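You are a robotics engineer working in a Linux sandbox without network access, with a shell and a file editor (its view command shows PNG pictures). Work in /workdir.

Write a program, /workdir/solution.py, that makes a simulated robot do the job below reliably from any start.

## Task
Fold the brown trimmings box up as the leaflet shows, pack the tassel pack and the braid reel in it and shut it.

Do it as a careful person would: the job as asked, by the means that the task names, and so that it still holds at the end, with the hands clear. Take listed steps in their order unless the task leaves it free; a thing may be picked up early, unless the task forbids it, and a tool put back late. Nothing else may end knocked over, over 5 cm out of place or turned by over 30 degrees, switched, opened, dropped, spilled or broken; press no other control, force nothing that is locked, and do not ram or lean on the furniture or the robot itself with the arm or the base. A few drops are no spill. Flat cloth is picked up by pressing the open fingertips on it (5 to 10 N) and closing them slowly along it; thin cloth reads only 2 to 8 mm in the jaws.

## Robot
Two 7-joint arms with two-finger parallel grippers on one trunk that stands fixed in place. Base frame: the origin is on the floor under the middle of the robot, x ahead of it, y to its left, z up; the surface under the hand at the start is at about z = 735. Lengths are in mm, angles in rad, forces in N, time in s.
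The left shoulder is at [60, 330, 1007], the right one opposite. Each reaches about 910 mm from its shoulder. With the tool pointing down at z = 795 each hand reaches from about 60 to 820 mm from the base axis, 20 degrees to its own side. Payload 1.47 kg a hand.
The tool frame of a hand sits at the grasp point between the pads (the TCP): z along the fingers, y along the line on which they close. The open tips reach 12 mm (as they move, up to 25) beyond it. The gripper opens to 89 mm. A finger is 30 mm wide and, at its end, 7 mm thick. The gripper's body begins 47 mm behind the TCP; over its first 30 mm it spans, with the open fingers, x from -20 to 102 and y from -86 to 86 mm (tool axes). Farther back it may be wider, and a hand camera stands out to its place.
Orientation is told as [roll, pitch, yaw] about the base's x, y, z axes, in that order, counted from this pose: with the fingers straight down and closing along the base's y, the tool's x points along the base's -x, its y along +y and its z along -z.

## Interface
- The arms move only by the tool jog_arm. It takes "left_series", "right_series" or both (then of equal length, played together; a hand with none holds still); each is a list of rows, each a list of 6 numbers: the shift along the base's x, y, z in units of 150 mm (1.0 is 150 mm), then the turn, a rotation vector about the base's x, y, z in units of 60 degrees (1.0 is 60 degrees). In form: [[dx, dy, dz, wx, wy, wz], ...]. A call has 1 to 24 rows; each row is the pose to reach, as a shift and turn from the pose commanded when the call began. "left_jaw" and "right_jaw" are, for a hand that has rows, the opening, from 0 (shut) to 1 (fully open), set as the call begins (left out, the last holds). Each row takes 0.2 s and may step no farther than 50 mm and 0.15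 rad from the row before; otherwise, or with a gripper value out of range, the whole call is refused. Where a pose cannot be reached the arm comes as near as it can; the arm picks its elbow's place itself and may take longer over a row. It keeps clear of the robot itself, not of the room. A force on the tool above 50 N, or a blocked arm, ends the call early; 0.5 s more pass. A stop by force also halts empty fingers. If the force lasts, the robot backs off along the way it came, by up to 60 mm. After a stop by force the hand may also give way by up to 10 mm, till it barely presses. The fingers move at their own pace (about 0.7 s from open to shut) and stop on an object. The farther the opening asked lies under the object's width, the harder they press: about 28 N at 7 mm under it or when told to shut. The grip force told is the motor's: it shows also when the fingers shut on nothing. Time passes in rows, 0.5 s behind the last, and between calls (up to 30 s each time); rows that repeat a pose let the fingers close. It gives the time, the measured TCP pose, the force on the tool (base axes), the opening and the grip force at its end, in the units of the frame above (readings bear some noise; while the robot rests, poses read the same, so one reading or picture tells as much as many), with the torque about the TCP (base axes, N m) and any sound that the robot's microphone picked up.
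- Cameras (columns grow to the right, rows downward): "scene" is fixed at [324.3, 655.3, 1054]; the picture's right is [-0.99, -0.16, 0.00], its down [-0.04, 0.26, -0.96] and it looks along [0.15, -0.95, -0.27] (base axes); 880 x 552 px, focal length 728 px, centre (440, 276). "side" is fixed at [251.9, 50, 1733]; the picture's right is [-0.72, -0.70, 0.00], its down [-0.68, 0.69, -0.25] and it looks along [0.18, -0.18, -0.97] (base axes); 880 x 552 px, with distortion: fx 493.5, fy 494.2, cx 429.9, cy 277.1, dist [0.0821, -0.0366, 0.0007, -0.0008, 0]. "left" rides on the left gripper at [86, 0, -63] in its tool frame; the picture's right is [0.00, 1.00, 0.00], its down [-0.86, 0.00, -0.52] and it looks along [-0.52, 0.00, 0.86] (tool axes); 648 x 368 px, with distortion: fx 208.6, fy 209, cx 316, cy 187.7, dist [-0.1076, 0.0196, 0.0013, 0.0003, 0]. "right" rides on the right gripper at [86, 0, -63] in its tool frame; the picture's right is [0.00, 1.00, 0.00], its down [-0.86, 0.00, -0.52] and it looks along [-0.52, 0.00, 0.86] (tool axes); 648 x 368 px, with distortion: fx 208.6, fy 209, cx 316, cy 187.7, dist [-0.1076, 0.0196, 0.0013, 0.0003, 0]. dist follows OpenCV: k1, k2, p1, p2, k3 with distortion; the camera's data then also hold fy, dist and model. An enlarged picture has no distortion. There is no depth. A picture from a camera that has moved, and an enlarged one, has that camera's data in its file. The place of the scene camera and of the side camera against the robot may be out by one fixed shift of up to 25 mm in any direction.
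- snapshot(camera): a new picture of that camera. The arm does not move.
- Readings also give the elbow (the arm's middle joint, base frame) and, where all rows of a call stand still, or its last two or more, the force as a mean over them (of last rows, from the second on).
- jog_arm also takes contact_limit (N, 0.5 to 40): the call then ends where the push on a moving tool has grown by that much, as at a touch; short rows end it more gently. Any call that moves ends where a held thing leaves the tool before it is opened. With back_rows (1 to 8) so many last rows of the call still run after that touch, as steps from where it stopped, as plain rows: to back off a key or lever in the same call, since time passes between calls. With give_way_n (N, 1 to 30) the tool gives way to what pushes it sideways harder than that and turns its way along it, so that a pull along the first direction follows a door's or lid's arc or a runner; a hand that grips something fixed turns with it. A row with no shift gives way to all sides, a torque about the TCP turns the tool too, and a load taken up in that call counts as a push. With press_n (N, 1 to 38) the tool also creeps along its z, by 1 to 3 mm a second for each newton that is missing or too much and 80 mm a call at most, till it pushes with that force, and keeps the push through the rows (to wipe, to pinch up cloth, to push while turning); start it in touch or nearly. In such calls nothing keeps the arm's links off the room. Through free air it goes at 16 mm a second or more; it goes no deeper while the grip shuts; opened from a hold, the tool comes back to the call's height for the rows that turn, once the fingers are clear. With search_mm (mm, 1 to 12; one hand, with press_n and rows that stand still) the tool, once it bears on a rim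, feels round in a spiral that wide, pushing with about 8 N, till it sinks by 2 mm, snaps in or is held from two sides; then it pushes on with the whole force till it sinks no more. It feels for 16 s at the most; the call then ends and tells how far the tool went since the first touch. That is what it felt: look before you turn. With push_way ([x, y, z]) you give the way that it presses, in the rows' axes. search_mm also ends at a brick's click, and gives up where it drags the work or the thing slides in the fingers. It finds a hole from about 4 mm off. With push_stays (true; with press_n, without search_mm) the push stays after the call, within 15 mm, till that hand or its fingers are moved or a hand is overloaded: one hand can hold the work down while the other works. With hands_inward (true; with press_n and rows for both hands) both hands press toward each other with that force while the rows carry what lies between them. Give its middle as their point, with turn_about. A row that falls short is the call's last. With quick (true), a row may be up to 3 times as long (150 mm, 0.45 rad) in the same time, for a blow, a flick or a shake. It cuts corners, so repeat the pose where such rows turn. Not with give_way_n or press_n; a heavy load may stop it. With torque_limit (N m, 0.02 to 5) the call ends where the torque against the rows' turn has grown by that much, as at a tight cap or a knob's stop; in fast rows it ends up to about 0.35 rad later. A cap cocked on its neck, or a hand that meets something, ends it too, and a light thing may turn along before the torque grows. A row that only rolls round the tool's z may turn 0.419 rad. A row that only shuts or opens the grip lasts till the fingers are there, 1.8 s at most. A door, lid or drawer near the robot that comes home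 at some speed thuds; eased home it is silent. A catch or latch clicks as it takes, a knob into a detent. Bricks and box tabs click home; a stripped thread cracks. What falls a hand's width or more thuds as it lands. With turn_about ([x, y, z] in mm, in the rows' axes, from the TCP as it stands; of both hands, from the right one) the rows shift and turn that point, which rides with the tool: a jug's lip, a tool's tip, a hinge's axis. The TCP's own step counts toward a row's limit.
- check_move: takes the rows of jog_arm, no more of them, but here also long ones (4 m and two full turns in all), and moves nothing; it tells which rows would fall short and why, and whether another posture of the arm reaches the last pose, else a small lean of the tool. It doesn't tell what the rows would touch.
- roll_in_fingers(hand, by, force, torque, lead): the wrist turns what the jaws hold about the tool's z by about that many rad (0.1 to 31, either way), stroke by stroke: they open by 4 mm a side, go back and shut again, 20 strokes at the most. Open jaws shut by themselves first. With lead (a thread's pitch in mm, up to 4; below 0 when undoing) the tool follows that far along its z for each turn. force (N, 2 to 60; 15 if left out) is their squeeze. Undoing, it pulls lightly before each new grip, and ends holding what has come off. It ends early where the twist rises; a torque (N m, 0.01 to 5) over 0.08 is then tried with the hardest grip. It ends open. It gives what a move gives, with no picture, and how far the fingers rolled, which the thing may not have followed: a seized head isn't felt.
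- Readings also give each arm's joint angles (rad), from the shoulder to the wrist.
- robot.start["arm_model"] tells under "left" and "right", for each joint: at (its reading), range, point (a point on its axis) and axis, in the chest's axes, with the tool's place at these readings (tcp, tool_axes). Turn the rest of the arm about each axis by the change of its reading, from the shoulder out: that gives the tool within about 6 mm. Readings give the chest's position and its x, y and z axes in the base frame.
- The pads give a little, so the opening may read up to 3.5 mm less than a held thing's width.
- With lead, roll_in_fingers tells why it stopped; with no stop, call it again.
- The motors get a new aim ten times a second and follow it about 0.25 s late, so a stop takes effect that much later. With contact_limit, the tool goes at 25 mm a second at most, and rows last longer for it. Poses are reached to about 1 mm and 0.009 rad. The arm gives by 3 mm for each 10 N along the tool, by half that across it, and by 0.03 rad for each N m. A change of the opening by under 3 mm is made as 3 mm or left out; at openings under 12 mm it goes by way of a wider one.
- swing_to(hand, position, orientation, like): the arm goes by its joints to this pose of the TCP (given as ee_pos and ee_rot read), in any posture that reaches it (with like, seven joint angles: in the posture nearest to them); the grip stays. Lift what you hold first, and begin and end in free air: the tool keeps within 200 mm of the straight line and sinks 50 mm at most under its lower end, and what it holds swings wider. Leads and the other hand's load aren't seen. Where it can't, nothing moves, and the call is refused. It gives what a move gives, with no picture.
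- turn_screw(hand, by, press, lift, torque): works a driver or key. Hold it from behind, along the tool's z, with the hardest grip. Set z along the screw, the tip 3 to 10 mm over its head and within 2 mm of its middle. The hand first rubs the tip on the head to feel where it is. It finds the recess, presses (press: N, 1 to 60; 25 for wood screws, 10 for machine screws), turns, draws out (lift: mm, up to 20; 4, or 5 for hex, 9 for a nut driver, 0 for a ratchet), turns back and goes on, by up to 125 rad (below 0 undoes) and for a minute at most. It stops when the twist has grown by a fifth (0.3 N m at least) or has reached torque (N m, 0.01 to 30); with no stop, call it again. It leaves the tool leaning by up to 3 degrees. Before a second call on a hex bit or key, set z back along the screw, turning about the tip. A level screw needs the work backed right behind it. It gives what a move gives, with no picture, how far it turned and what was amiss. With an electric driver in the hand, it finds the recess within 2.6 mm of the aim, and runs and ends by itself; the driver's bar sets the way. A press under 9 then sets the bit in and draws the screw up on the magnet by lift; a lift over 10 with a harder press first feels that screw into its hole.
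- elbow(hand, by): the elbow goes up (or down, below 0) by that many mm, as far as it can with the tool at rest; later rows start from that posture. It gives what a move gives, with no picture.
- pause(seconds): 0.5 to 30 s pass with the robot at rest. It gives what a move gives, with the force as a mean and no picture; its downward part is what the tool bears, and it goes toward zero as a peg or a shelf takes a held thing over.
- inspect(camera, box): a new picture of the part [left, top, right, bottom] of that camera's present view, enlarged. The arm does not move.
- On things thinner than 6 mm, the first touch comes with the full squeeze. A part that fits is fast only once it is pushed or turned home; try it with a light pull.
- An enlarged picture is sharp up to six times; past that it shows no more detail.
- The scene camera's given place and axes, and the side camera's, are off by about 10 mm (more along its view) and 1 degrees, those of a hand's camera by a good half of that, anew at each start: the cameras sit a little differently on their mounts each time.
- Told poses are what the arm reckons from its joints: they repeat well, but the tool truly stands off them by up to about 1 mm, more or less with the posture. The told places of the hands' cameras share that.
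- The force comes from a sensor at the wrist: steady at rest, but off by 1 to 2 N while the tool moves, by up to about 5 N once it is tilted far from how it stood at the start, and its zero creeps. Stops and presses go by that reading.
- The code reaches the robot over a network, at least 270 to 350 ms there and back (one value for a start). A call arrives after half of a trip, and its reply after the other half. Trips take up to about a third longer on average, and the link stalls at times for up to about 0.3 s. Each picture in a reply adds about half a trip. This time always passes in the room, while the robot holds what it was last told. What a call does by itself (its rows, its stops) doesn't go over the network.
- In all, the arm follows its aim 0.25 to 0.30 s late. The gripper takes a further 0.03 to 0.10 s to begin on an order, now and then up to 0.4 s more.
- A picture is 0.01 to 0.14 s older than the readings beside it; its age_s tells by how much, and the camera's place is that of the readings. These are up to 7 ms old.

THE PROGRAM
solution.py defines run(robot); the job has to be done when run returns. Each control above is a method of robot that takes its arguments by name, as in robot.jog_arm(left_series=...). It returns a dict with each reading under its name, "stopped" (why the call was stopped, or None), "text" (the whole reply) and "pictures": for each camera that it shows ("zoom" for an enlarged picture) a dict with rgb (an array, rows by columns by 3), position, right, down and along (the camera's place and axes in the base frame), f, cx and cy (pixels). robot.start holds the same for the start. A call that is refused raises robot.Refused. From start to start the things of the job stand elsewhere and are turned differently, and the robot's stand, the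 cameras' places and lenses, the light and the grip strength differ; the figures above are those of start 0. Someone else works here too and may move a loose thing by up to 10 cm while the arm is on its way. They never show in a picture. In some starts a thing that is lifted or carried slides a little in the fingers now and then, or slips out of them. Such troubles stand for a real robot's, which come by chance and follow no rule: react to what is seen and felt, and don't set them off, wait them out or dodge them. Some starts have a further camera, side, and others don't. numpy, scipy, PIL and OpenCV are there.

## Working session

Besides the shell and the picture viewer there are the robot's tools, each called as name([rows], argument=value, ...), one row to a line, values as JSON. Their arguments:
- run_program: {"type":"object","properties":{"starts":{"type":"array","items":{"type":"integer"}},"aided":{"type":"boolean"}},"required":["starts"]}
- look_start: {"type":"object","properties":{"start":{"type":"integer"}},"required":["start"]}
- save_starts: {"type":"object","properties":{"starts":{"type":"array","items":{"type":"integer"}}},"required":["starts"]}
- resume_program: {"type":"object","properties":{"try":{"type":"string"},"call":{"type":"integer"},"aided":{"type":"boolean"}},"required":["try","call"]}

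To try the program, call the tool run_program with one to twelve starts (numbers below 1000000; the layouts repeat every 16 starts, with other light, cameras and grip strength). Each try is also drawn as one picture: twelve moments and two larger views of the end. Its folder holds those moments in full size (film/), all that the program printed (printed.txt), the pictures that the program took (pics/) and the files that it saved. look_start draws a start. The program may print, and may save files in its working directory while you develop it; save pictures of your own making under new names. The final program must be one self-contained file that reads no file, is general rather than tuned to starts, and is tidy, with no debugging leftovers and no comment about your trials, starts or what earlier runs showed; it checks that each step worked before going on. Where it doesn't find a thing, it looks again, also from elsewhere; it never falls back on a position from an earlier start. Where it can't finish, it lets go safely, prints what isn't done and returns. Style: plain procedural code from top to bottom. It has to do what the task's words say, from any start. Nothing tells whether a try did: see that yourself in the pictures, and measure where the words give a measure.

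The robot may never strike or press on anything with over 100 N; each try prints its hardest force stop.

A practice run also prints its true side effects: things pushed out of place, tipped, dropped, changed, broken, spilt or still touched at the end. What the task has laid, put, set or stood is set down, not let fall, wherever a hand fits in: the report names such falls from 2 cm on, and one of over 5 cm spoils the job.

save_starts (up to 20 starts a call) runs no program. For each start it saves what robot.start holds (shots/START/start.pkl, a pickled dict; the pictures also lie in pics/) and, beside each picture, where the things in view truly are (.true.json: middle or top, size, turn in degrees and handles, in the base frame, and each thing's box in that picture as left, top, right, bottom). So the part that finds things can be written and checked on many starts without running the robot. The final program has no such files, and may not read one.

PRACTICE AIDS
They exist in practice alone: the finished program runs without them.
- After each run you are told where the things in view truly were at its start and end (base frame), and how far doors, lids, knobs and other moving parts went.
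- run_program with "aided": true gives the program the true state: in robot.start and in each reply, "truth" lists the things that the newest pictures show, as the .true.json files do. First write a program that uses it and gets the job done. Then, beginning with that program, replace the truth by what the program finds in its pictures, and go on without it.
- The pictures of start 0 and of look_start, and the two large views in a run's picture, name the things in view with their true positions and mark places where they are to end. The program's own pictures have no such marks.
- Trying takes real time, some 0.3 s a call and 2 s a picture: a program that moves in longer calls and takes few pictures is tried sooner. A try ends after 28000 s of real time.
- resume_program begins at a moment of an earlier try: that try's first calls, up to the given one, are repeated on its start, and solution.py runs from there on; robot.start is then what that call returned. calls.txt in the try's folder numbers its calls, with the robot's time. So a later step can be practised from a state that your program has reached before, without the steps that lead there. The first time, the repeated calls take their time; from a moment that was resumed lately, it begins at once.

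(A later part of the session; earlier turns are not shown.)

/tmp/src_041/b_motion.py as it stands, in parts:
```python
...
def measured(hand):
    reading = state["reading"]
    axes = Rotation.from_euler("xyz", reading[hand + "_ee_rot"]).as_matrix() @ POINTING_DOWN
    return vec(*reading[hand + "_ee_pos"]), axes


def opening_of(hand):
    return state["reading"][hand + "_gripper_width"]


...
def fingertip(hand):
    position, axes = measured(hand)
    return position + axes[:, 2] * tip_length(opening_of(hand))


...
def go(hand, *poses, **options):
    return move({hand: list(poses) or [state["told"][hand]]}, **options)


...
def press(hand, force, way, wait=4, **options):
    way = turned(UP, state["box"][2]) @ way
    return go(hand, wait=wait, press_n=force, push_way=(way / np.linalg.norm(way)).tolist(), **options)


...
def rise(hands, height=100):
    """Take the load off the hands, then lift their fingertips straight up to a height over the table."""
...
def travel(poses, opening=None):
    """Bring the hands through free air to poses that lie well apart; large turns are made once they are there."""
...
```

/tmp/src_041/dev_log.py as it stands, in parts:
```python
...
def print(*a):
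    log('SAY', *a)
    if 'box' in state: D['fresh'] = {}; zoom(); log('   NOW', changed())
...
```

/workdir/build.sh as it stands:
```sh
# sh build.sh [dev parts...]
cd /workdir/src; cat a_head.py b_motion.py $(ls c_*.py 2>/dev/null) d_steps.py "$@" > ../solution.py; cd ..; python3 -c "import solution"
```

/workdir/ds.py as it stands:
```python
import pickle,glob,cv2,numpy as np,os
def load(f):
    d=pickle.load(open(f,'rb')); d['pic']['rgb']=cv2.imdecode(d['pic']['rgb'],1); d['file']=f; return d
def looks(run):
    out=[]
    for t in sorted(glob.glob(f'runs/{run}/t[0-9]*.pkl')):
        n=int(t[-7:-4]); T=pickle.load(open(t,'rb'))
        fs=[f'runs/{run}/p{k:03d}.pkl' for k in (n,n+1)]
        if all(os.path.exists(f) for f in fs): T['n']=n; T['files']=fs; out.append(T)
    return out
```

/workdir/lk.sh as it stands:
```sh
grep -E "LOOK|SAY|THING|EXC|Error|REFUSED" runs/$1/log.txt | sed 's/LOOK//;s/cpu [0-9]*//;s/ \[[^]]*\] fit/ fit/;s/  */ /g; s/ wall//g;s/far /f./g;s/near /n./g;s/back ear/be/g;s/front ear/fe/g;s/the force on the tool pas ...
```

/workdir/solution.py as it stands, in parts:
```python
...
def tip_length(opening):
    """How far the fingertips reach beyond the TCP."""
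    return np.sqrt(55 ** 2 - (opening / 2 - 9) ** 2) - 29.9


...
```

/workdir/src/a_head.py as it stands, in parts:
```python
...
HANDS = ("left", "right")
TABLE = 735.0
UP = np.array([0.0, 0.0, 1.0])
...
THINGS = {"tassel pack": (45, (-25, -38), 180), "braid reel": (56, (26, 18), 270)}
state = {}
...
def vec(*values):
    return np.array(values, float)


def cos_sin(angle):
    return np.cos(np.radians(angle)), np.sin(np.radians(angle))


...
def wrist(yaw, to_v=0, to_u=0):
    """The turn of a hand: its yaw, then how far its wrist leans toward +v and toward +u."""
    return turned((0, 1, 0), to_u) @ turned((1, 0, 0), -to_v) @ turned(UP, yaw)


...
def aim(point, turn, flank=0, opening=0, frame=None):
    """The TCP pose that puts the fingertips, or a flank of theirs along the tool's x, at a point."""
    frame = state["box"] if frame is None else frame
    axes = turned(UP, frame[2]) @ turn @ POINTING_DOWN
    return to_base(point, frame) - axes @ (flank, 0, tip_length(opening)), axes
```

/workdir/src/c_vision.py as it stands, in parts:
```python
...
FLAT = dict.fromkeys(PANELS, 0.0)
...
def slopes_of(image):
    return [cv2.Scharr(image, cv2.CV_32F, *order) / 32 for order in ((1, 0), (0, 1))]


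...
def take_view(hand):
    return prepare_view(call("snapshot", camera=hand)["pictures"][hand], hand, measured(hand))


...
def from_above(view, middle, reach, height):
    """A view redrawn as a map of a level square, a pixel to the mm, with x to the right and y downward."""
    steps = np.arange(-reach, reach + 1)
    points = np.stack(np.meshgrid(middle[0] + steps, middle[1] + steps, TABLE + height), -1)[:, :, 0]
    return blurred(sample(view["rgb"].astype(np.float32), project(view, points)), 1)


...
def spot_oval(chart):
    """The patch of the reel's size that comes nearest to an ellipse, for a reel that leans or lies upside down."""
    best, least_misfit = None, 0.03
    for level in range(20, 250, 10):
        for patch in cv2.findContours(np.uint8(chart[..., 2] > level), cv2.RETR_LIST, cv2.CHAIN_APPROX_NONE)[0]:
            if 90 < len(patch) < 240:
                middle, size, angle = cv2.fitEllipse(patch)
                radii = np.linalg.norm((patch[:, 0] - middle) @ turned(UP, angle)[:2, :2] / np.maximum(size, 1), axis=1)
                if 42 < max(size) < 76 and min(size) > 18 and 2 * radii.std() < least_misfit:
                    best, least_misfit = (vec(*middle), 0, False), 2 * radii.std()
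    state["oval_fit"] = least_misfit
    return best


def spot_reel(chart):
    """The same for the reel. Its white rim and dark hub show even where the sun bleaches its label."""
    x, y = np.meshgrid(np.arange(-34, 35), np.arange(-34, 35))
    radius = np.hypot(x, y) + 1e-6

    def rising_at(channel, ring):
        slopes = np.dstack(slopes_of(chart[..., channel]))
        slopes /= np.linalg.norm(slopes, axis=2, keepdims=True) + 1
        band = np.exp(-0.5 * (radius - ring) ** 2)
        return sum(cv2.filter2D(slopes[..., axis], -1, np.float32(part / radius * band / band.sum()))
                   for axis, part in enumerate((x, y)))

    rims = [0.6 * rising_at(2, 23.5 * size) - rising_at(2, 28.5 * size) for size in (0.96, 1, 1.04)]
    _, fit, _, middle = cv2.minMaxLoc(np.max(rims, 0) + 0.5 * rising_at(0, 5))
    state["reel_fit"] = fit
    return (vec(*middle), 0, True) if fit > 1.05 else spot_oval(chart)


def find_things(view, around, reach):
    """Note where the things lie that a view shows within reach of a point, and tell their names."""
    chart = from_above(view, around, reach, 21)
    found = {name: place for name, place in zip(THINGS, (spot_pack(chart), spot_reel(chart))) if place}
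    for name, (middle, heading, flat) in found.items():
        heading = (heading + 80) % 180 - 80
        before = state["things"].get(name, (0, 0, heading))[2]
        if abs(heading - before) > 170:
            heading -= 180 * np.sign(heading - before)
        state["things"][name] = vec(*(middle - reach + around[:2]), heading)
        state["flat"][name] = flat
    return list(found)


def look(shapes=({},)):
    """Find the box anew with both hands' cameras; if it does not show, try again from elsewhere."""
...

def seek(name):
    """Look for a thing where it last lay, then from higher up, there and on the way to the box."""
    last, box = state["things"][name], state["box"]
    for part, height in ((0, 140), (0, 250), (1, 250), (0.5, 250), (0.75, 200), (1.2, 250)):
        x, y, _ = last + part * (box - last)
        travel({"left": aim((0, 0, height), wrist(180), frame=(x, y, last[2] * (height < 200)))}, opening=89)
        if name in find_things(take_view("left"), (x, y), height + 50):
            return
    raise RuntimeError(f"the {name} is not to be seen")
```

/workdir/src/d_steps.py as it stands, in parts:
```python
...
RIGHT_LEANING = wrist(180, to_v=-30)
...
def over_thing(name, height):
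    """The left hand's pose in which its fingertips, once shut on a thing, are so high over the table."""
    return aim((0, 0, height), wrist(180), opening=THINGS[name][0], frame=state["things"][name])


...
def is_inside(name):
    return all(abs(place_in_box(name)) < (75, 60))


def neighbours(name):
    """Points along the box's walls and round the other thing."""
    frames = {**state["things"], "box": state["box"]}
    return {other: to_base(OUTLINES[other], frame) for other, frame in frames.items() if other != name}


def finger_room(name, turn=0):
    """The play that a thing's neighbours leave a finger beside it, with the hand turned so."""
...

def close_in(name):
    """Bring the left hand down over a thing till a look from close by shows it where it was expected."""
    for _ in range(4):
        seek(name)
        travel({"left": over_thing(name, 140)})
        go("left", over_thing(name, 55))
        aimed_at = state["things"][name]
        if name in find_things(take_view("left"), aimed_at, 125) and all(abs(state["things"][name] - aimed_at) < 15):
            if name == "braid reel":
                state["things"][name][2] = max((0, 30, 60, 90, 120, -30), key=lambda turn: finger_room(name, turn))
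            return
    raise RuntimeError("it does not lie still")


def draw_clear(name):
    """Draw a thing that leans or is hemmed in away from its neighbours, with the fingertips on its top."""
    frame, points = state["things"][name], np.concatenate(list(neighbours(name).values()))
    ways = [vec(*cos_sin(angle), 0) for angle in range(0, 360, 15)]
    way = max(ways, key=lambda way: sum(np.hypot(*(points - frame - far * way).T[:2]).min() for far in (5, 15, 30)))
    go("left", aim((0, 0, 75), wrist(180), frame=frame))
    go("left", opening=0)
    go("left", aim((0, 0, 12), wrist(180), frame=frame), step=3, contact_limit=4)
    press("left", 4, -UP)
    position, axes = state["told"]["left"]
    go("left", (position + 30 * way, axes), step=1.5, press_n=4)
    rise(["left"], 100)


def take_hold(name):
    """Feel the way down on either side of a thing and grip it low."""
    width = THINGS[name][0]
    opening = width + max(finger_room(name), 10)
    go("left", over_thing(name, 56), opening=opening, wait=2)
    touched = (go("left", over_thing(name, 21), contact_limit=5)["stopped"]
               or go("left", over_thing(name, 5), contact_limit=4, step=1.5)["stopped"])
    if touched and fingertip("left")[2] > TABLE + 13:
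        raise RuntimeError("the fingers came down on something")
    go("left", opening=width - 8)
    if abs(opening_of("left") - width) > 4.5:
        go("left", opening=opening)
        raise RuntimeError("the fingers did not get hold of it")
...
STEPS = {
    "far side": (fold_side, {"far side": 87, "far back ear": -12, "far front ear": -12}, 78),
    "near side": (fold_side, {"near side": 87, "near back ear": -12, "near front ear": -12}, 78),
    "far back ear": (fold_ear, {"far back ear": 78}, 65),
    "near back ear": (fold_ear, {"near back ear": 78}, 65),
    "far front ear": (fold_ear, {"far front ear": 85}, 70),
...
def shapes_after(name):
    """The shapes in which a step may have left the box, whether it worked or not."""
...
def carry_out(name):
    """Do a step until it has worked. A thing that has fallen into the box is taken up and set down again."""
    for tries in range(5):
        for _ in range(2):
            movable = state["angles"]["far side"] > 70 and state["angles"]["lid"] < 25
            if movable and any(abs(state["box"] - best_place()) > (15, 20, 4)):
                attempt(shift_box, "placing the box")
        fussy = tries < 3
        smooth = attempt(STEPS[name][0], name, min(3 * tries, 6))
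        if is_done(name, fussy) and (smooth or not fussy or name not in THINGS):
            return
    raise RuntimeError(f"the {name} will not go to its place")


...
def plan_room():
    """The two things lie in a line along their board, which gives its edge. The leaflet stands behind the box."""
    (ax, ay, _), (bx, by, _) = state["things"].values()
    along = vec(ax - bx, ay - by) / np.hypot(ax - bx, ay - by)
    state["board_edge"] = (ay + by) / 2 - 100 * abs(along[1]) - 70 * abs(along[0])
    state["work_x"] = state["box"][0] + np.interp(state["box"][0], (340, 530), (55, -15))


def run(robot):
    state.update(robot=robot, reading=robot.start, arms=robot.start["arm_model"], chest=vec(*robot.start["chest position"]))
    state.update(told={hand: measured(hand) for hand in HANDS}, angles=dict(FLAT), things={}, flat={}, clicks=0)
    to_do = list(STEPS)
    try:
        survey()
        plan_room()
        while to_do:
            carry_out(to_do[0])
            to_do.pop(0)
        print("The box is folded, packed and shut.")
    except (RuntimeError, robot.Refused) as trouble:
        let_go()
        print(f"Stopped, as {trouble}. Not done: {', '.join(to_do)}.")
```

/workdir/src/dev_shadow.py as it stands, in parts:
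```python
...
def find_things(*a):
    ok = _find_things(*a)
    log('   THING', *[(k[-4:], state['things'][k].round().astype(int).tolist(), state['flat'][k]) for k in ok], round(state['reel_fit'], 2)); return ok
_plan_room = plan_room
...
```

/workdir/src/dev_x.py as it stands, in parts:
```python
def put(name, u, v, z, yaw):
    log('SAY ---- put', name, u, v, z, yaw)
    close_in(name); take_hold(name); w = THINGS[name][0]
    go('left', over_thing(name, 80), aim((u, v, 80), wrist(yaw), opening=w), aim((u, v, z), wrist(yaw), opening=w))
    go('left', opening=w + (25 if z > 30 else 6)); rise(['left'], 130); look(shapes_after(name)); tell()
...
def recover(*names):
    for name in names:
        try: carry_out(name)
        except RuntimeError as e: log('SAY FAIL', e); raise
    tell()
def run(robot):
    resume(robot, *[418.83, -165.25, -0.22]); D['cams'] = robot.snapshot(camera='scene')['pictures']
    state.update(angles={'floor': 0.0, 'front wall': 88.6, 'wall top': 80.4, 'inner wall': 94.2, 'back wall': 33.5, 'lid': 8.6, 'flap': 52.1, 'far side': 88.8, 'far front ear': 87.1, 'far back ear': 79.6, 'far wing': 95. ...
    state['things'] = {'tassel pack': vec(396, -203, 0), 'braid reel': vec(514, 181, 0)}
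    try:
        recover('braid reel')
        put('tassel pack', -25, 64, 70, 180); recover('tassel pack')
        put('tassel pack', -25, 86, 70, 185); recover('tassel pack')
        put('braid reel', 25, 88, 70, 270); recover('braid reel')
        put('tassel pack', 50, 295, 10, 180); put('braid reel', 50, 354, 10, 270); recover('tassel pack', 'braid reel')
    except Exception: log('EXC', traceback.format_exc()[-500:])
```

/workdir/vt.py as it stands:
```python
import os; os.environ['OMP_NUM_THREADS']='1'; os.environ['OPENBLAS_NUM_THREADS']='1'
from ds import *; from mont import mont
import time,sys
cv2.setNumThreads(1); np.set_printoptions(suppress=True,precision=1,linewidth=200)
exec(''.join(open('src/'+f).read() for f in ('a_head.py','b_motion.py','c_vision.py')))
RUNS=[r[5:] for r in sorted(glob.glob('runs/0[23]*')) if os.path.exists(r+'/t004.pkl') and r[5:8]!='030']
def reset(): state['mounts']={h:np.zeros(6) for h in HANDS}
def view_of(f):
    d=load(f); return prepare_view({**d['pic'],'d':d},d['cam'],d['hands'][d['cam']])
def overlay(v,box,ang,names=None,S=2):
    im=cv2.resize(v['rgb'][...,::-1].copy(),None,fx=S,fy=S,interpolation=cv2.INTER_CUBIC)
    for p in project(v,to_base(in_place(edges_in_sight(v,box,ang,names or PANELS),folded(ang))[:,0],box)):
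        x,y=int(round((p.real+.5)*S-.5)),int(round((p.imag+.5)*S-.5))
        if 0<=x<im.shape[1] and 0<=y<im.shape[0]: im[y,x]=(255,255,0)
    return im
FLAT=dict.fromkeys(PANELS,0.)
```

View /workdir/v/a.png

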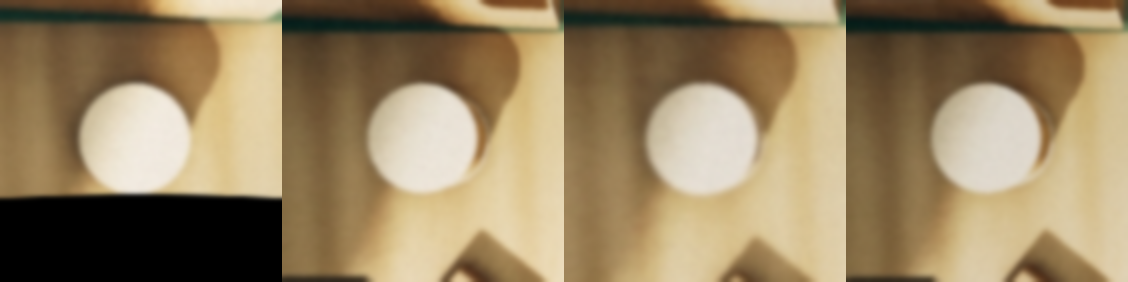

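```bash
cd /workdir && cat > t6.py <<'E'
from vt import *
from multiprocessing import Pool
M=pickle.load(open('mounts.pkl','rb'))
def rimfit(chart):
    x, y = np.meshgrid(np.arange(-34, 35), np.arange(-34, 35)); radius = np.hypot(x, y) + 1e-6
    slopes = np.dstack(slopes_of(chart[..., 2])); slopes /= np.linalg.norm(slopes, axis=2, keepdims=True) + 1
    out=[]
    for ring in (26.5,27.4,28.5,29.6):
        band = np.exp(-0.5 * (radius - ring) ** 2)
        out.append(-sum(cv2.filter2D(slopes[..., axis], -1, np.float32(part / radius * band / band.sum())) for axis, part in enumerate((x, y))))
    _,fit,_,m=cv2.minMaxLoc(np.max(out,0)); return fit,vec(*m)
def one(r):
    ts=sorted(glob.glob(f'runs/{r}/t[0-9]*.pkl')); res=[]
    if not ts: return res
    state['mounts']=pickle.load(open(ts[0],'rb')).get('mounts') or M.get(r)
    if not state['mounts']: return res
    for k,f in enumerate(sorted(glob.glob(f'runs/{r}/p[0-9]*.pkl'))):
        d=pickle.load(open(f,'rb'))
        if d['cam']=='left' and (k==0 or d['who'][0] in('pick_up','pack','seek','close_in','is_done','put')):
            v=view_of(f); tcp=d['hands']['left'][0]; h=tcp[2]-TABLE-22; R=125 if h<80 else min(int(h+50),300)
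            c=from_above(v,tcp,R,21); a=spot_reel(c); fit,m=rimfit(c)
            kind='none' if not a else ('flat' if a[2] else 'oval')
            res.append((f[5:-4],round(h),kind,round(fit,2),bool(a and abs(a[0]-m).max()<5),(m-R+tcp[:2]).round().tolist()))
    return res
if __name__=='__main__':
    R=sum(Pool(6).map(one,sorted(x[5:] for x in glob.glob('runs/0[3-9]*'))),[])
    print(len(R))
    f=[r[3] for r in R if r[2]=='flat' and r[4]]; print('flat same',len(f),np.percentile(f,(0,5,50,100)).tolist())
    print('flat other',sorted([r[3] for r in R if r[2]=='flat' and not r[4]])[-8:])
    for r in sorted([r for r in R if r[2]!='flat' and '042' not in r[0]],key=lambda r:-r[3])[:8]: print(r)
    print([(r[1],r[3]) for r in R if r[2]!='flat' and '042' in r[0]])
E
nproc; time python3 t6.py
```

```text
2
345
flat same 248 [0.58, 0.68, 0.89, 0.94]
flat other [0.55, 0.56, 0.57, 0.58, 0.6, 0.61, 0.63, 0.67]
('036_start60/p251', 56, 'none', 0.83, False, [534.0, 305.0])
('041_start107/p313', 253, 'oval', 0.75, False, [234.0, -288.0])
('041_start107/p311', 253, 'none', 0.71, False, [410.0, -200.0])
('041_start103/p266', 141, 'none', 0.65, False, [287.0, -238.0])
('041_start109/p279', 142, 'none', 0.62, False, [327.0, -330.0])
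('033_start47/p269', 130, 'none', 0.61, False, [426.0, -271.0])
('036_start55/p311', 143, 'none', 0.61, False, [493.0, -275.0])
('041_start107/p309', 251, 'none', 0.61, False, [255.0, -34.0])
[(142, 0.52), (252, 0.69), (55, 0.44), (57, 0.67), (142, 0.95), (55, 0.94), (141, 0.94), (55, 0.94), (142, 0.94), (55, 0.94), (142, 0.94), (251, 0.94), (55, 0.95), (143, 0.95), (143, 0.94), (55, 0.94), (142, 0.94), (55, 0.94), (142, 0.94), (55, 0.94), (142, 0.94), (56, 0.94), (143, 0.94), (142, 0.94), (55, 0.94), (142, 0.94), (54, 0.94), (142, 0.94), (55, 0.94), (142, 0.94), (55, 0.94), (142, 0.95), (142, 0.94), (252, 0.94), (55, 0.95), (142, 0.94), (55, 0.94), (142, 0.94), (55, 0.94), (143, 0.95), (55, 0.94), (143, 0.94), (143, 0.94), (56, 0.94), (142, 0.95), (56, 0.94), (142, 0.95), (55, 0.94), (142, 0.94), (55, 0.94), (143, 0.94)]
real	0m48.464s
user	1m18.644s
sys	0m1.102s
```

```bash
cd /workdir && python3 - <<'E'
import re
p='src/c_vision.py'; s=open(p).read()
old=s[s.index("    rims = [0.6 * rising_at"):s.index("def find_things")]
new='''    sizes = (0.96, 1, 1.04)
    backs = vec(*[-rising_at(2, 28.5 * size) for size in sizes])
    faces = backs + [0.6 * rising_at(2, 23.5 * size) for size in sizes] + 0.5 * rising_at(0, 5)
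    for fits, least_fit in ((faces, 1.05), (backs, 0.85)):
        _, fit, _, middle = cv2.minMaxLoc(fits.max(0))
        if fit > least_fit:
            return vec(*middle), 0, True
    return spot_oval(chart)


'''
s=s.replace(old,new).replace('    state["oval_fit"] = least_misfit\n','')
s=s.replace('for a reel that leans or lies upside down."""','for a reel that leans."""')
s=s.replace('"""The same for the reel. Its white rim and dark hub show even where the sun bleaches its label."""','"""The same for the reel. Its face has a white rim and a dark hub; its back is a plain white disc."""')
open(p,'w').write(s)

p='src/d_steps.py'; s=open(p).read()
old=s[s.index("def close_in"):s.index("    take_hold(name)\n    try:")]
new='''def close_in(name):
    """Bring the left hand down over a thing till a look from close by shows it where it was expected.

    The reel can be gripped any way round, so the hand then turns to where its fingers have most room.
    """
    go("right", aim((0, -290, 240), RIGHT_LEANING))
    for _ in range(4):
        seek(name)
        travel({"left": over_thing(name, 140)})
        go("left", over_thing(name, 55))
        aimed_at = state["things"][name]
        seen = name in find_things(take_view("left"), aimed_at, 125)
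        if seen and all(abs(state["things"][name] - aimed_at) < (15 if state["flat"][name] else 30)):
            break
        rise(["left"])
    else:
        raise RuntimeError("it does not lie still")
    turn = max((0, 30, 60, 90, 120, -30), key=lambda turn: finger_room(name, turn))
    if name == "braid reel" and turn:
        rise(["left"])
        state["things"][name][2] = turn
        travel({"left": over_thing(name, 100)})


def draw_clear(name):
    """Draw a thing that leans or is hemmed in away from its neighbours, with the fingertips on its top."""
    middle, points = state["things"][name], np.concatenate(list(neighbours(name).values()))
    ways = [vec(*cos_sin(angle), 0) for angle in range(0, 360, 15)]
    way = max(ways, key=lambda way: sum(np.hypot(*(points - middle - far * way).T[:2]).min() for far in (5, 15, 30)))
    above, below = (aim((0, 0, height), wrist(180), frame=middle + 10 * way) for height in (75, 12))
    go("left", above)
    go("left", opening=0)
    go("left", below, step=3, contact_limit=4)
    press("left", 4, -UP)
    position, axes = state["told"]["left"]
    go("left", (position + 25 * way, axes), step=1.5, press_n=4)
    rise(["left"], 130)


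def take_hold(name):
    """Feel the way down on either side of a thing and grip it low."""
    width = THINGS[name][0]
    opening = width + max(finger_room(name), 10)
    go("left", over_thing(name, 56), opening=opening, wait=2)
    touched = (go("left", over_thing(name, 21), contact_limit=5)["stopped"]
               or go("left", over_thing(name, 5), contact_limit=4, step=1.5)["stopped"])
    if touched and fingertip("left")[2] > TABLE + 15:
        raise RuntimeError("the fingers came down on something")
    go("left", opening=width - 8)
    if abs(opening_of("left") - width) > 4.5:
        go("left", opening=opening)
        raise RuntimeError("the fingers did not get hold of it")


def pack(name, more):
    """Pick a thing up with the left hand, carry it low, and set it down on the floor of the box."""
    width, place, yaw = THINGS[name]

    def over_place(height):
        return aim((*place, height), wrist(yaw), opening=width)

    close_in(name)
    if name == "tassel pack" and "braid reel" in state["to_do"] and finger_room(name) < 10 and not is_inside(name):
        # The reel lies too close for a finger to pass between the two, so it goes in first.
        rise(["left"], 130)
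        carry_out("braid reel")
        close_in(name)
    if finger_room(name) < 4 + more or not state["flat"][name]:
        draw_clear(name)
        look(shapes_after(name))
        close_in(name)
'''
s=s.replace(old,new)
s=s.replace('''or name not in THINGS):
            return
''','''or name not in THINGS):
            state["to_do"].remove(name)
            return
''')
s=s.replace('''    state.update(told={hand: measured(hand) for hand in HANDS}, angles=dict(FLAT), things={}, flat={}, clicks=0)
    to_do = list(STEPS)
''','''    state.update(told={hand: measured(hand) for hand in HANDS}, to_do=list(STEPS))
    state.update(angles=dict(FLAT), clicks=0, things={}, flat={})
''').replace('''        while to_do:
            carry_out(to_do[0])
            to_do.pop(0)
''','''        while state["to_do"]:
            carry_out(state["to_do"][0])
''').replace("{', '.join(to_do)}","{', '.join(state['to_do'])}")
open(p,'w').write(s)

p='src/dev_shadow.py'; s=open(p).read()
s=s.replace(", state['flat'][k]) for k in ok], round(state['reel_fit'], 2))",", bool(state['flat'][k])) for k in ok])"); open(p,'w').write(s)
p='src/dev_x.py'; s=open(p).read()
s=s.replace('''    for name in names:
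        try: carry_out(name)
''','''    state['to_do'] = list(names)
    while state['to_do']:
        try: carry_out(state['to_do'][0])
''')
a=s.index("        put('tassel pack', -25, 64"); b=s.index("    except Exception")
s=s[:a]+'''        put('braid reel', 25, 88, 70, 270); recover('braid reel')
        put('tassel pack', 50, 295, 10, 180); put('braid reel', 50, 354, 10, 270); recover('tassel pack', 'braid reel')
        put('braid reel', 50, 330, 10, 270); put('tassel pack', -10, 64, 70, 180); recover('tassel pack', 'braid reel')
'''+s[b:]
open(p,'w').write(s)
E
sh build.sh dev_log.py dev_shadow.py dev_resume.py dev_x.py
```

```text
(no output)
```

resume_program(try="041_start107", call=305, aided=true)

```text
start 107: the program ran to its end; ended at 969 s after 168 calls; force stops 0; side effects: none; picture: runs/043_start107/film.png
truly, at the start (base frame, mm): brown trimmings box middle [377.0, -192.0, 736.0], turned 167.0 degrees; tassel pack middle [440.0, 131.0, 752.0], turned 135.0 degrees; brown trimmings box inside top [376.0, -193.0, 738.0], turned 167.0 degrees; braid reel middle [514.0, 191.0, 752.0], turned 119.0 degrees; trimmings board middle [476.0, 159.0, 739.0], turned 129.0 degrees; brown trimmings box left side middle [493.0, -219.0, 736.0], turned to -0.0 degrees (shut 90.0, open 0.0); brown trimmings box front wall middle [400.0, -90.0, 736.0], turned to -0.0 degrees (shut 90.0, open 0.0); brown trimmings box left front ear middle [516.0, -119.0, 736.0], turned to -0.0 degrees (shut 90.0, open 0.0); brown trimmings box wall top middle [408.0, -60.0, 736.0], turned to -0.0 degrees (shut 90.0, open 0.0); brown trimmings box inner wall middle [414.0, -30.0, 736.0], turned to -0.0 degrees (shut 90.0, open 0.0); brown trimmings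 box back wall middle [353.0, -293.0, 736.0], turned to -0.0 degrees (shut 90.0, open 0.0); brown trimmings box left back ear middle [469.0, -319.0, 736.0], turned to 0.0 degrees (shut 90.0, open 0.0); brown trimmings box right side middle [261.0, -164.0, 736.0], turned to -0.0 degrees (shut 90.0, open 0.0); brown trimmings box right front ear middle [284.0, -65.0, 736.0], turned to -0.0 degrees (shut 90.0, open 0.0); brown trimmings box right back ear middle [237.0, -264.0, 736.0], turned to 0.0 degrees (shut 90.0, open 0.0); brown trimmings box lid middle [330.0, -389.0, 736.0], turned to -0.0 degrees (shut 90.0, open 0.0)
truly, at the end (base frame, mm): brown trimmings box middle [418.0, -164.0, 736.0], turned 180.0 degrees; tassel pack middle [467.0, 130.0, 752.0], turned 180.0 degrees; brown trimmings box inside top [418.0, -165.0, 738.0], turned 180.0 degrees; braid reel middle [470.0, 190.0, 752.0], turned -81.0 degrees; brown trimmings box lid flap middle [417.0, -390.0, 887.0], turned to 46.6 degrees (shut 90.0, open 0.0); brown trimmings box lid middle [417.0, -339.0, 815.0], turned to 11.6 degrees (shut 90.0, open 0.0); brown trimmings box right lid wing middle [331.0, -327.0, 832.0], turned to 93.0 degrees (shut 90.0, open 0.0); brown trimmings box left lid wing middle [503.0, -327.0, 832.0], turned to 93.4 degrees (shut 90.0, open 0.0); brown trimmings box wall top middle [418.0, -90.0, 792.0], turned to 81.5 degrees (shut 90.0, open 0.0); brown trimmings box inner wall middle [418.0, -94.0, 765.0], turned to 97.7 degrees (shut 90.0, open 0.0); brown trimmings box front wall middle [418.0, -87.0, 764.0], turned to 89.6 degrees (shut 90.0, open 0.0); brown trimmings box back wall middle [417.0, -264.0, 751.0], turned to 32.0 degrees (shut 90.0, open 0.0);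 brown trimmings box left side middle [510.0, -164.0, 764.0], turned to 88.7 degrees (shut 90.0, open 0.0); brown trimmings box left front ear middle [480.0, -91.0, 765.0], turned to 89.8 degrees (shut 90.0, open 0.0); brown trimmings box right back ear middle [354.0, -240.0, 765.0], turned to 83.4 degrees (shut 90.0, open 0.0); brown trimmings box right side middle [325.0, -163.0, 764.0], turned to 88.7 degrees (shut 90.0, open 0.0)
truly, parts that move: brown trimmings box left side turns from 90 (shut) to 0 (open) degrees: -0 at the start, -0 to 88.7 on the way, 88.7 at the end; brown trimmings box front wall turns from 90 (shut) to 0 (open) degrees: -0 at the start, -0 to 89.6 on the way, 89.6 at the end; brown trimmings box left front ear turns from 90 (shut) to 0 (open) degrees: -0 at the start, -0 to 89.9 on the way, 89.8 at the end; brown trimmings box wall top turns from 90 (shut) to 0 (open) degrees: -0 at the start, -0 to 81.5 on the way, 81.5 at the end; brown trimmings box inner wall turns from 90 (shut) to 0 (open) degrees: -0 at the start, -0 to 97.7 on the way, 97.7 at the end; brown trimmings box back wall turns from 90 (shut) to 0 (open) degrees: -0 at the start, -0 to 32 on the way, 32 at the end; brown trimmings box left back ear turns from 90 (shut) to 0 (open) degrees: 0 at the start, 0 to 83.4 on the way, 83.4 at the end; brown trimmings box right side turns from 90 (shut) to 0 (open) degrees: -0 at the start, -0 to 88.7 on the way, 88.7 at the end
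```

```bash
cd /workdir && sh lk.sh 043_start107 150; tail -22 runs/043_start107/log.txt | cut -c1-220
```

```text
 THING
 THING
 THING ('pack', [400, -203, 0], True) ('reel', [448, -125, 0], True)
 THING ('pack', [403, -200, 0], True) ('reel', [436, -126, 0], False)
 23 fit 282 back=34 ERR [ 2.1 -1.7 -0.1] lid:7/12 flap:53/47 f.be:79/83
 THING ('pack', [397, -198, 0], True) ('reel', [455, -132, 0], False)
 THING ('pack', [404, -200, 0], True) ('reel', [440, -124, 0], False)
 46 fit 284 back=35 ERR [ 1.9 -2.3 -0. ] inner:94/98 lid:6/12 flap:54/47 f.be:79/83
 THING ('pack', [401, -203, 0], True) ('reel', [447, -148, 0], True)
SAY TRUE [('pack', [-23.0, -37.0, 11.0], 180.0), ('reel', [26.0, 19.0, 11.0], 115.0), ('oard', [64.0, 322.0, 4.0], 129.0)]
SAY ---- put braid reel 25 88 70 270
 THING ('pack', [402, -202, 0], True) ('reel', [447, -147, 0], True)
 THING ('pack', [404, -201, 0], True) ('reel', [447, -148, 0], True)
 69 fit 266 back=35 ERR [ 2. -2.6 -0. ] inner:93/98 lid:6/12 flap:55/47 f.be:78/83
SAY TRUE [('pack', [-23.0, -37.0, 11.0], 180.0), ('reel', [23.0, 133.0, 8.0], -111.0), ('oard', [63.0, 322.0, 4.0], 129.0)]
 THING ('pack', [397, -199, 0], True) ('reel', [442, -35, 0], True)
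 THING ('reel', [445, -34, 0], True)
 93 fit 306 back=35 ERR [ 2.2 -1.5 0.3] top:77/82 inner:91/98 lid:5/12 flap:54/47
 THING ('pack', [401, -203, 0], True) ('reel', [447, -150, 0], True)
SAY TRUE [('pack', [-22.0, -38.0, 11.0], 180.0), ('reel', [25.0, 16.0, 11.0], -80.0), ('oard', [63.0, 321.0, 4.0], 129.0)]
SAY ---- put tassel pack 50 295 10 180
 THING ('pack', [400, -203, 0], True) ('reel', [447, -150, 0], True)
 THING ('pack', [401, -204, 0], True) ('reel', [447, -150, 0], True)
 112 fit 281 back=35 ERR [ 1.9 -2.2 0.3] top:77/82 inner:91/98 lid:5/12 flap:55/47 f.be:78/83
SAY TRUE [('pack', [47.0, 296.0, 17.0], 180.0), ('reel', [26.0, 17.0, 11.0], -80.0), ('oard', [63.0, 322.0, 4.0], 129.0)]
SAY ---- put braid reel 50 354 10 270
 THING ('reel', [447, -150, 0], True)
 THING ('reel', [447, -150, 0], True)
 133 fit 303 back=36 ERR [ 1.6 -2. 0.3] top:77/82 inner:91/98 lid:5/12 flap:55/47 f.be:77/83
SAY TRUE [('pack', [47.0, 296.0, 17.0], 180.0), ('reel', [50.0, 356.0, 17.0], -81.0), ('oard', [63.0, 322.0, 4.0], 129.0)]
 THING
 THING
 THING
 THING
 THING
 THING
SAY tassel pack: the tassel pack is not to be seen
 154 fit 300 back=36 ERR [ 1.7 -1.8 0.3] top:77/82 inner:91/98 lid:5/12 flap:54/47 f.be:77/83
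 THING
 THING
 THING
 THING
 THING
 THING
SAY FAIL the tassel pack is not to be seen
EXC ^^^^^^^^^^
 if is_done(name, fussy) and (smooth or not fussy or name not in THINGS):
 raise RuntimeError(f"the {name} is not to be seen")
RuntimeError: the tassel pack is not to be seen
   THING
[162] 964s seek/travel: L[-9.1,-19.4,262.6] F[-1,0,0] w88.8 
   THING
[164] 966s seek/travel: L[-4.7,-9.9,213.6] F[-1,0,0] w88.8 
   THING
[166] 968s seek/travel: L[3.4,7.7,261.2] F[-1,0,-1] w88.8 
   THING
SAY FAIL the tassel pack is not to be seen
EXC ^^^^^^^^^^
  File "solution.py", line 1326, in recover
    try: carry_out(state['to_do'][0])
         ~~~~~~~~~^^^^^^^^^^^^^^^^^^^
  File "solution.py", line 1169, in carry_out
    if is_done(name, fussy) and (smooth or not fussy or name not in THINGS):
       ~~~~~~~^^^^^^^^^^^^^
  File "solution.py", line 1125, in is_done
    seek(name)
    ~~~~^^^^^^
  File "solution.py", line 630, in seek
    raise RuntimeError(f"the {name} is not to be seen")
RuntimeError: the tassel pack is not to be seen
```

```bash
cd /workdir && python3 - <<'E'
p='src/c_vision.py'; s=open(p).read()
s=s[:s.index("def seek(name):")]+'''def seek(name):
    """Look for a thing where it last lay, then from higher up: there, and all the way from the box to the board."""
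    last, box, board = state["things"][name], state["box"], state["board"]
    stops = ((0, 250), (0.5, 250), (1, 250), (0.25, 200), (-0.1, 200))
    for (x, y, heading), height in [(last, 140), (last, 250), *[(box + part * (board - box), z) for part, z in stops]]:
        travel({"left": aim((0, 0, height), wrist(180), frame=(x, y, heading * (height < 200)))}, opening=89)
        if name in find_things(take_view("left"), (x, y), height + 50):
            return
    raise RuntimeError(f"the {name} is not to be seen")


'''
open(p,'w').write(s)
p='src/d_steps.py'; s=open(p).read()
s=s.replace('''    state["board_edge"] = (ay + by) / 2 - 100''','''    state["board"] = vec(ax + bx, ay + by, 0) / 2
    state["board_edge"] = state["board"][1] - 100''')
open(p,'w').write(s)
p='src/dev_x.py'; s=open(p).read()
s=s.replace("board_edge=45)","board_edge=45, board=vec(476,159,0))")
s=s.replace("vec(514, 181, 0)","vec(447, -150, 0)")
a=s.index("        recover('braid reel')"); b=s.index("    except Exception")
s=s[:a]+'''        recover('tassel pack', 'braid reel')
        put('braid reel', 50, 330, 10, 270); put('tassel pack', -10, 64, 70, 180); recover('tassel pack', 'braid reel')
        put('braid reel', 0, -5, 20, 270); recover('braid reel')
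'''+s[b:]
open(p,'w').write(s)
E
sh build.sh dev_log.py dev_shadow.py dev_resume.py dev_x.py; grep -n "LOOK 133" -B3 -A6 runs/043_start107/log.txt | cut -c1-120; sed -n '438,446p' runs/043_start107/calls.txt | cut -c1-100; tail -2 runs/043_start107/calls.txt | cut -c1-100
```

```text
128-[130] 921s put/rise: L[50.1,354.2,130.3] F[-1,-1,-1] w62.3 
129-[131] 924s look/travel: L[-90.9,102.5,220.9] F[-1,0,-1] R[-9.8,-170.0,240.1] F[1,-1,0] 
130-[132] 927s travel/swing swing_to: L[-84.3,90.3,224.9] F[-1,0,0] 
131:   LOOK 133 [ 419.3 -165.7   -0.1] fit 303 cpu 1 back wall=36 ERR [ 1.6 -2.   0.3] wall top:77/82 inner wall:91/98 l
132-SAY TRUE [('pack', [47.0, 296.0, 17.0], 180.0), ('reel', [50.0, 356.0, 17.0], -81.0), ('oard', [63.0, 322.0, 4.0], 1
133-[136] 931s pack/close_in: R[0.3,-290.8,240.0] F[0,-1,0] 
134-[137] 933s seek/travel: L[-17.9,-36.9,151.2] F[-1,0,0] w88.8 
135-   THING
136-[139] 936s seek/travel: L[-18.7,-39.5,262.8] F[-1,-1,0] w88.8 
137-   THING
438 927.0 s swing_to
439 927.3 s snapshot
440 927.8 s snapshot
441 929.3 s inspect
442 931.1 s jog_arm
443 933.1 s jog_arm
444 933.4 s snapshot
445 936.1 s jog_arm
446 936.4 s snapshot
472 968.1 s jog_arm
473 968.4 s snapshot
```

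resume_program(try="043_start107", call=441, aided=true)

```text
start 107: the program ran to its end; ended at 1480 s after 317 calls; force stops 0; side effects: none; picture: runs/044_start107/film.png
truly, at the start (base frame, mm): brown trimmings box middle [377.0, -192.0, 736.0], turned 167.0 degrees; tassel pack middle [440.0, 131.0, 752.0], turned 135.0 degrees; brown trimmings box inside top [376.0, -193.0, 738.0], turned 167.0 degrees; braid reel middle [514.0, 191.0, 752.0], turned 119.0 degrees; trimmings board middle [476.0, 159.0, 739.0], turned 129.0 degrees; brown trimmings box left side middle [493.0, -219.0, 736.0], turned to -0.0 degrees (shut 90.0, open 0.0); brown trimmings box front wall middle [400.0, -90.0, 736.0], turned to -0.0 degrees (shut 90.0, open 0.0); brown trimmings box left front ear middle [516.0, -119.0, 736.0], turned to -0.0 degrees (shut 90.0, open 0.0); brown trimmings box wall top middle [408.0, -60.0, 736.0], turned to -0.0 degrees (shut 90.0, open 0.0); brown trimmings box inner wall middle [414.0, -30.0, 736.0], turned to -0.0 degrees (shut 90.0, open 0.0); brown trimmings box back wall middle [353.0, -293.0, 736.0], turned to -0.0 degrees (shut 90.0, open 0.0); brown trimmings box left back ear middle [469.0, -319.0, 736.0], turned to 0.0 degrees (shut 90.0, open 0.0); brown trimmings box right side middle [261.0, -164.0, 736.0], turned to -0.0 degrees (shut 90.0, open 0.0); brown trimmings box right front ear middle [284.0, -65.0, 736.0], turned to -0.0 degrees (shut 90.0, open 0.0); brown trimmings box right back ear middle [237.0, -264.0, 736.0], turned to 0.0 degrees (shut 90.0, open 0.0); brown trimmings box lid middle [330.0, -389.0, 736.0], turned to -0.0 degrees (shut 90.0, open 0.0)
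truly, at the end (base frame, mm): brown trimmings box middle [412.0, -169.0, 736.0], turned -178.0 degrees; tassel pack middle [386.0, -215.0, 746.0], turned 179.0 degrees; brown trimmings box inside top [412.0, -171.0, 738.0], turned -178.0 degrees; braid reel middle [415.0, -178.0, 757.0], turned 75.0 degrees; brown trimmings box lid flap middle [418.0, -399.0, 884.0], turned to 46.5 degrees (shut 90.0, open 0.0); brown trimmings box wall top middle [410.0, -96.0, 792.0], turned to 81.5 degrees (shut 90.0, open 0.0); brown trimmings box inner wall middle [410.0, -100.0, 765.0], turned to 97.6 degrees (shut 90.0, open 0.0); brown trimmings box front wall middle [410.0, -93.0, 764.0], turned to 89.5 degrees (shut 90.0, open 0.0); brown trimmings box right back ear middle [351.0, -247.0, 764.0], turned to 83.9 degrees (shut 90.0, open 0.0); brown trimmings box right side middle [320.0, -172.0, 764.0], turned to 89.1 degrees (shut 90.0, open 0.0); brown trimmings box left back ear middle [477.0, -244.0, 765.0], turned to 83.4 degrees (shut 90.0, open 0.0); brown trimmings box left side middle [504.0, -167.0, 764.0], turned to 88.8 degrees (shut 90.0, open 0.0); brown trimmings box left front ear middle [473.0, -94.0, 765.0], turned to 89.6 degrees (shut 90.0, open 0.0); brown trimmings box back wall middle [414.0, -270.0, 751.0], turned to 31.3 degrees (shut 90.0, open 0.0); brown trimmings box lid middle [417.0, -346.0, 813.0], turned to 10.8 degrees (shut 90.0, open 0.0); brown trimmings box right lid wing middle [330.0, -337.0, 831.0], turned to 93.0 degrees (shut 90.0, open 0.0)
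truly, parts that move: brown trimmings box left side turns from 90 (shut) to 0 (open) degrees: -0 at the start, -0 to 88.8 on the way, 88.8 at the end; brown trimmings box front wall turns from 90 (shut) to 0 (open) degrees: -0 at the start, -0 to 89.6 on the way, 89.5 at the end; brown trimmings box left front ear turns from 90 (shut) to 0 (open) degrees: -0 at the start, -0 to 89.9 on the way, 89.6 at the end; brown trimmings box wall top turns from 90 (shut) to 0 (open) degrees: -0 at the start, -0 to 81.5 on the way, 81.5 at the end; brown trimmings box inner wall turns from 90 (shut) to 0 (open) degrees: -0 at the start, -0 to 97.7 on the way, 97.6 at the end; brown trimmings box back wall turns from 90 (shut) to 0 (open) degrees: -0 at the start, -0 to 32 on the way, 31.3 at the end; brown trimmings box left back ear turns from 90 (shut) to 0 (open) degrees: 0 at the start, 0 to 83.4 on the way, 83.4 at the end; brown trimmings box right side turns from 90 (shut) to 0 (open) degrees: -0 at the start, -0 to 89.2 on the way, 89.1 at the end
```

```bash
cd /workdir && sh lk.sh 044_start107 130 | grep -v " fit " | sed "s/THING//;s/[(),']//g;s/\.0//g"; grep -n "put braid reel 0 -5" runs/044_start107/log.txt
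```

```text
 
 
 
  pack [471 131 0] True reel [471 193 0] True
  pack [468 129 0] True reel [468 192 0] True
  pack [469 131 0] True reel [470 190 0] True
  pack [469 130 0] True reel [468 189 0] True
  reel [447 -147 0] True
  pack [483 128 1] True
  pack [483 128 0] True
  pack [394 -209 1] True reel [445 -151 0] True
SAY TRUE [pack [-29 -34 11] -179 reel [25 23 11] -80 oard [83 327 4] 129]
SAY ---- put braid reel 50 330 10 270
  pack [395 -208 1] True reel [444 -151 0] True
  pack [397 -207 1] True reel [444 -151 0] True
SAY TRUE [pack [-28 -36 11] -179 reel [50 328 17] -48 oard [84 325 4] 129]
SAY ---- put tassel pack -10 64 70 180
  pack [393 -209 1] True
  pack [394 -209 0] True
SAY TRUE [pack [-15 60 25] -179 reel [51 329 17] -48 oard [84 326 4] 129]
  pack [392 -108 2] False
  pack [376 -116 8] False
  pack [400 -138 1] True
  pack [402 -139 0] True
  pack [387 -208 1] True
  pack [387 -204 2] True
  pack [388 -207 0] True
  pack [388 -207 2] True
  pack [388 -204 3] True reel [460 160 0] True
  reel [456 156 0] True
  pack [390 -207 1] True reel [440 -151 0] True
SAY TRUE [pack [-30 -36 11] -179 reel [25 20 11] 44 oard [90 323 4] 129]
SAY ---- put braid reel 0 -5 20 270
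  pack [390 -207 2] True reel [439 -151 0] True
  pack [392 -205 1] True reel [439 -151 0] True
SAY TRUE [pack [-30 -36 11] -179 reel [-1 -3 23] 74 oard [90 324 4] 129]
  pack [388 -205 0] True reel [411 -176 0] False
  pack [390 -208 0] True reel [406 -174 0] False
  pack [388 -209 0] True reel [413 -177 0] True
  pack [390 -210 0] True reel [406 -175 0] False
SAY braid reel: the fingers came down on something
  pack [388 -210 0] True reel [413 -176 0] True
  pack [389 -209 0] True reel [411 -173 0] False
  pack [390 -209 0] True reel [407 -175 0] False
  pack [389 -211 0] True reel [415 -178 0] True
  pack [391 -211 0] True reel [408 -177 0] False
SAY braid reel: the fingers came down on something
  pack [389 -212 0] True reel [415 -179 0] True
  pack [389 -211 0] True reel [412 -175 0] False
  pack [391 -211 0] True reel [409 -177 0] False
  pack [390 -213 0] True reel [416 -179 0] True
  pack [391 -212 0] True reel [409 -177 0] False
SAY braid reel: the fingers came down on something
  pack [390 -213 0] True reel [416 -178 0] True
  pack [390 -213 0] True reel [413 -176 0] False
  pack [391 -213 0] True reel [409 -177 0] False
  pack [390 -215 0] True reel [416 -179 0] True
  pack [391 -214 0] True reel [410 -178 0] False
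SAY braid reel: the fingers came down on something
  pack [390 -214 0] True reel [417 -179 0] True
SAY TRUE [pack [-29 -41 11] 179 reel [1 -5 22] 75 oard [88 326 4] 129]
154:SAY ---- put braid reel 0 -5 20 270
```

```bash
cd /workdir && sed -n '8,34p' runs/044_start107/log.txt | cut -c1-150
```

```text
[8] 947s seek/travel: L[27.7,162.3,262.1] F[-1,-1,0] w88.8 
   THING ('pack', [471, 131, 0], True) ('reel', [471, 193, 0], True)
[10] 950s close_in/travel: L[51.1,296.9,151.8] F[-1,0,0] w88.8 
[11] 951s pack/close_in: L[51.3,296.6,66.3] F[-1,0,0] w88.8 
   THING ('pack', [468, 129, 0], True) ('reel', [468, 192, 0], True)
[13] 954s pack/rise: L[51.2,297.4,130.5] F[-1,0,0] w88.8 
[14] 955s pack/close_in: R[-0.4,-289.4,239.9] F[0,-1,0] 
[15] 956s seek/travel: L[47.6,357.4,151.8] F[-1,0,0] w88.8 
   THING ('pack', [469, 131, 0], True) ('reel', [470, 190, 0], True)
[17] 958s close_in/travel: L[49.7,355.3,149.5] F[-1,0,0] w88.8 
[18] 959s pack/close_in: L[49.8,355.8,65.0] F[0,-1,0] w88.8 
   THING ('pack', [469, 130, 0], True) ('reel', [468, 189, 0], True)
[20] 961s close_in/rise: L[50.3,356.4,100.1] F[-1,-1,0] w88.8 
[21] 962s close_in/travel: L[47.8,354.7,110.1] F[-1,0,-1] w88.8 
[22] 965s travel/swing swing_to: L[48.0,353.9,109.7] F[-1,0,0] w88.8 
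[23] 967s pack/take_hold: L[47.9,355.0,63.4] F[-1,0,0] w83.5 
[24] 969s pack/take_hold: L[47.6,354.3,28.1] F[-1,0,0] w83.5 
[25] 972s pack/take_hold: L[47.7,354.0,12.6] F[-1,-1,0] w83.5 
[26] 974s pack/take_hold: L[49.8,353.4,9.0] F[0,0,7] w55.2 
[27] 980s attempt/pack: L[26.2,18.3,30.0] F[-1,-1,0] w55.2 
[28] 983s attempt/pack: L[26.1,18.0,3.2] F[-1,-1,0] w55.2 stopped in row 10 (left hand): the force on the tool changed by as much as was asked; the co
[29] 984s attempt/pack: L[26.1,18.0,5.6] F[-1,0,0] w66.5 
[30] 986s pack/rise: L[26.1,18.4,129.5] F[-1,-1,-1] w66.5 
[31] 989s look/travel: L[-91.3,101.9,220.7] F[-1,-1,0] R[-10.4,-170.6,240.0] F[1,-1,0] 
[32] 992s travel/swing swing_to: L[-84.9,90.1,224.6] F[-1,0,0] 
   LOOK 33 [ 419.8 -166.1   -0.1] fit 259 cpu 1 back wall=34 ERR [ 1.9 -2.1 -0.1] lid:7/12 flap:54/47 far back ear:79/83
[35] 996s seek/travel: L[25.0,19.0,151.2] F[-1,0,0] w88.8 
```

```bash
cd /workdir && python3 - <<'E'
p='src/d_steps.py'; s=open(p).read()
old=s[s.index("def take_hold"):s.index('    go("left", opening=width - 8)')]
new='''def take_hold(name):
    """Feel the way down on either side of a thing and grip it low, with the fingertips just clear of the ground."""
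    width = THINGS[name][0]
    opening = width + max(finger_room(name), 10)
    go("left", over_thing(name, 56), opening=opening, wait=2)
    if not go("left", over_thing(name, 21), contact_limit=5)["stopped"]:
        go("left", over_thing(name, tip_length(opening) - tip_length(width)), contact_limit=4, step=1.5)
    ground = fingertip("left")[2] - TABLE
    if ground > 15:
        raise RuntimeError("the fingers came down on something")
    go("left", over_thing(name, min(ground + 2, 11)))
'''
s=s.replace(old,new)
open(p,'w').write(s)
E
sh build.sh && awk 'length>120{print FILENAME": "FNR": "length}' src/[abcd]_*.py; python3 -m pyflakes solution.py 2>&1 | head; wc solution.py; grep -n "blocked" -B8 -A3 runs/041_start110/log.txt | cut -c1-200 | head -40
```

```text
src/b_motion.py: 104: 123
src/c_vision.py: 139: 122
src/c_vision.py: 229: 128
src/c_vision.py: 243: 123
src/c_vision.py: 265: 126
src/d_steps.py: 188: 128
src/d_steps.py: 439: 121
src/d_steps.py: 575: 124
python3.13: No module named pyflakes
 1218  7502 58195 solution.py
86-[94] 221s attempt/fold_ear: L[2.2,47.9,3.3] F[2,2,19] R[-61.1,-111.0,7.8] F[0,0,0] 
87-[95] 224s fold_ear/rise: L[0.3,49.4,93.4] F[1,0,-2] R[-61.0,-110.1,99.2] F[0,0,0] 
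88-[96] 225s look/travel: L[-84.8,90.2,225.6] F[1,-1,-1] R[-9.8,-170.0,240.7] F[0,0,0] 
89-   LOOK 97 [ 519.6 -271.     0.7] fit 201 cpu 2 near back ear=78
90-[99] 230s stand_by/travel: L[-0.8,109.4,160.9] F[1,0,-2] R[0.2,-110.1,161.0] F[0,0,0] 
91-[100] 233s attempt/fold_ear: L[126.6,115.1,99.7] F[1,0,-1] R[-0.1,-45.7,101.4] F[0,0,0] 
92-[101] 235s fold_ear/hold_down: R[0.5,-45.0,8.3] F[0,0,0] 
93-[102] 237s hold_down/bear_down: R[-1.3,-45.4,4.2] F[0,-1,19] 
94:[103] 239s attempt/fold_ear: L[141.1,116.0,44.5] F[-1,2,2] R[-1.4,-45.2,4.9] F[0,-1,21] stopped in row 4 (left hand): the arm was blocked; the commanded pose is now the measured one
95:SAY far front ear: a move was stopped: stopped in row 4 (left hand): the arm was blocked; the commanded pose is now the measured one
96-   NOW 
97-[105] 241s let_go/rise: L[142.1,115.7,128.8] F[1,0,-1] R[-1.1,-45.3,4.2] F[0,-1,19] 
98-[106] 243s let_go/rise: R[-1.9,-45.6,129.1] F[0,0,0] 
```

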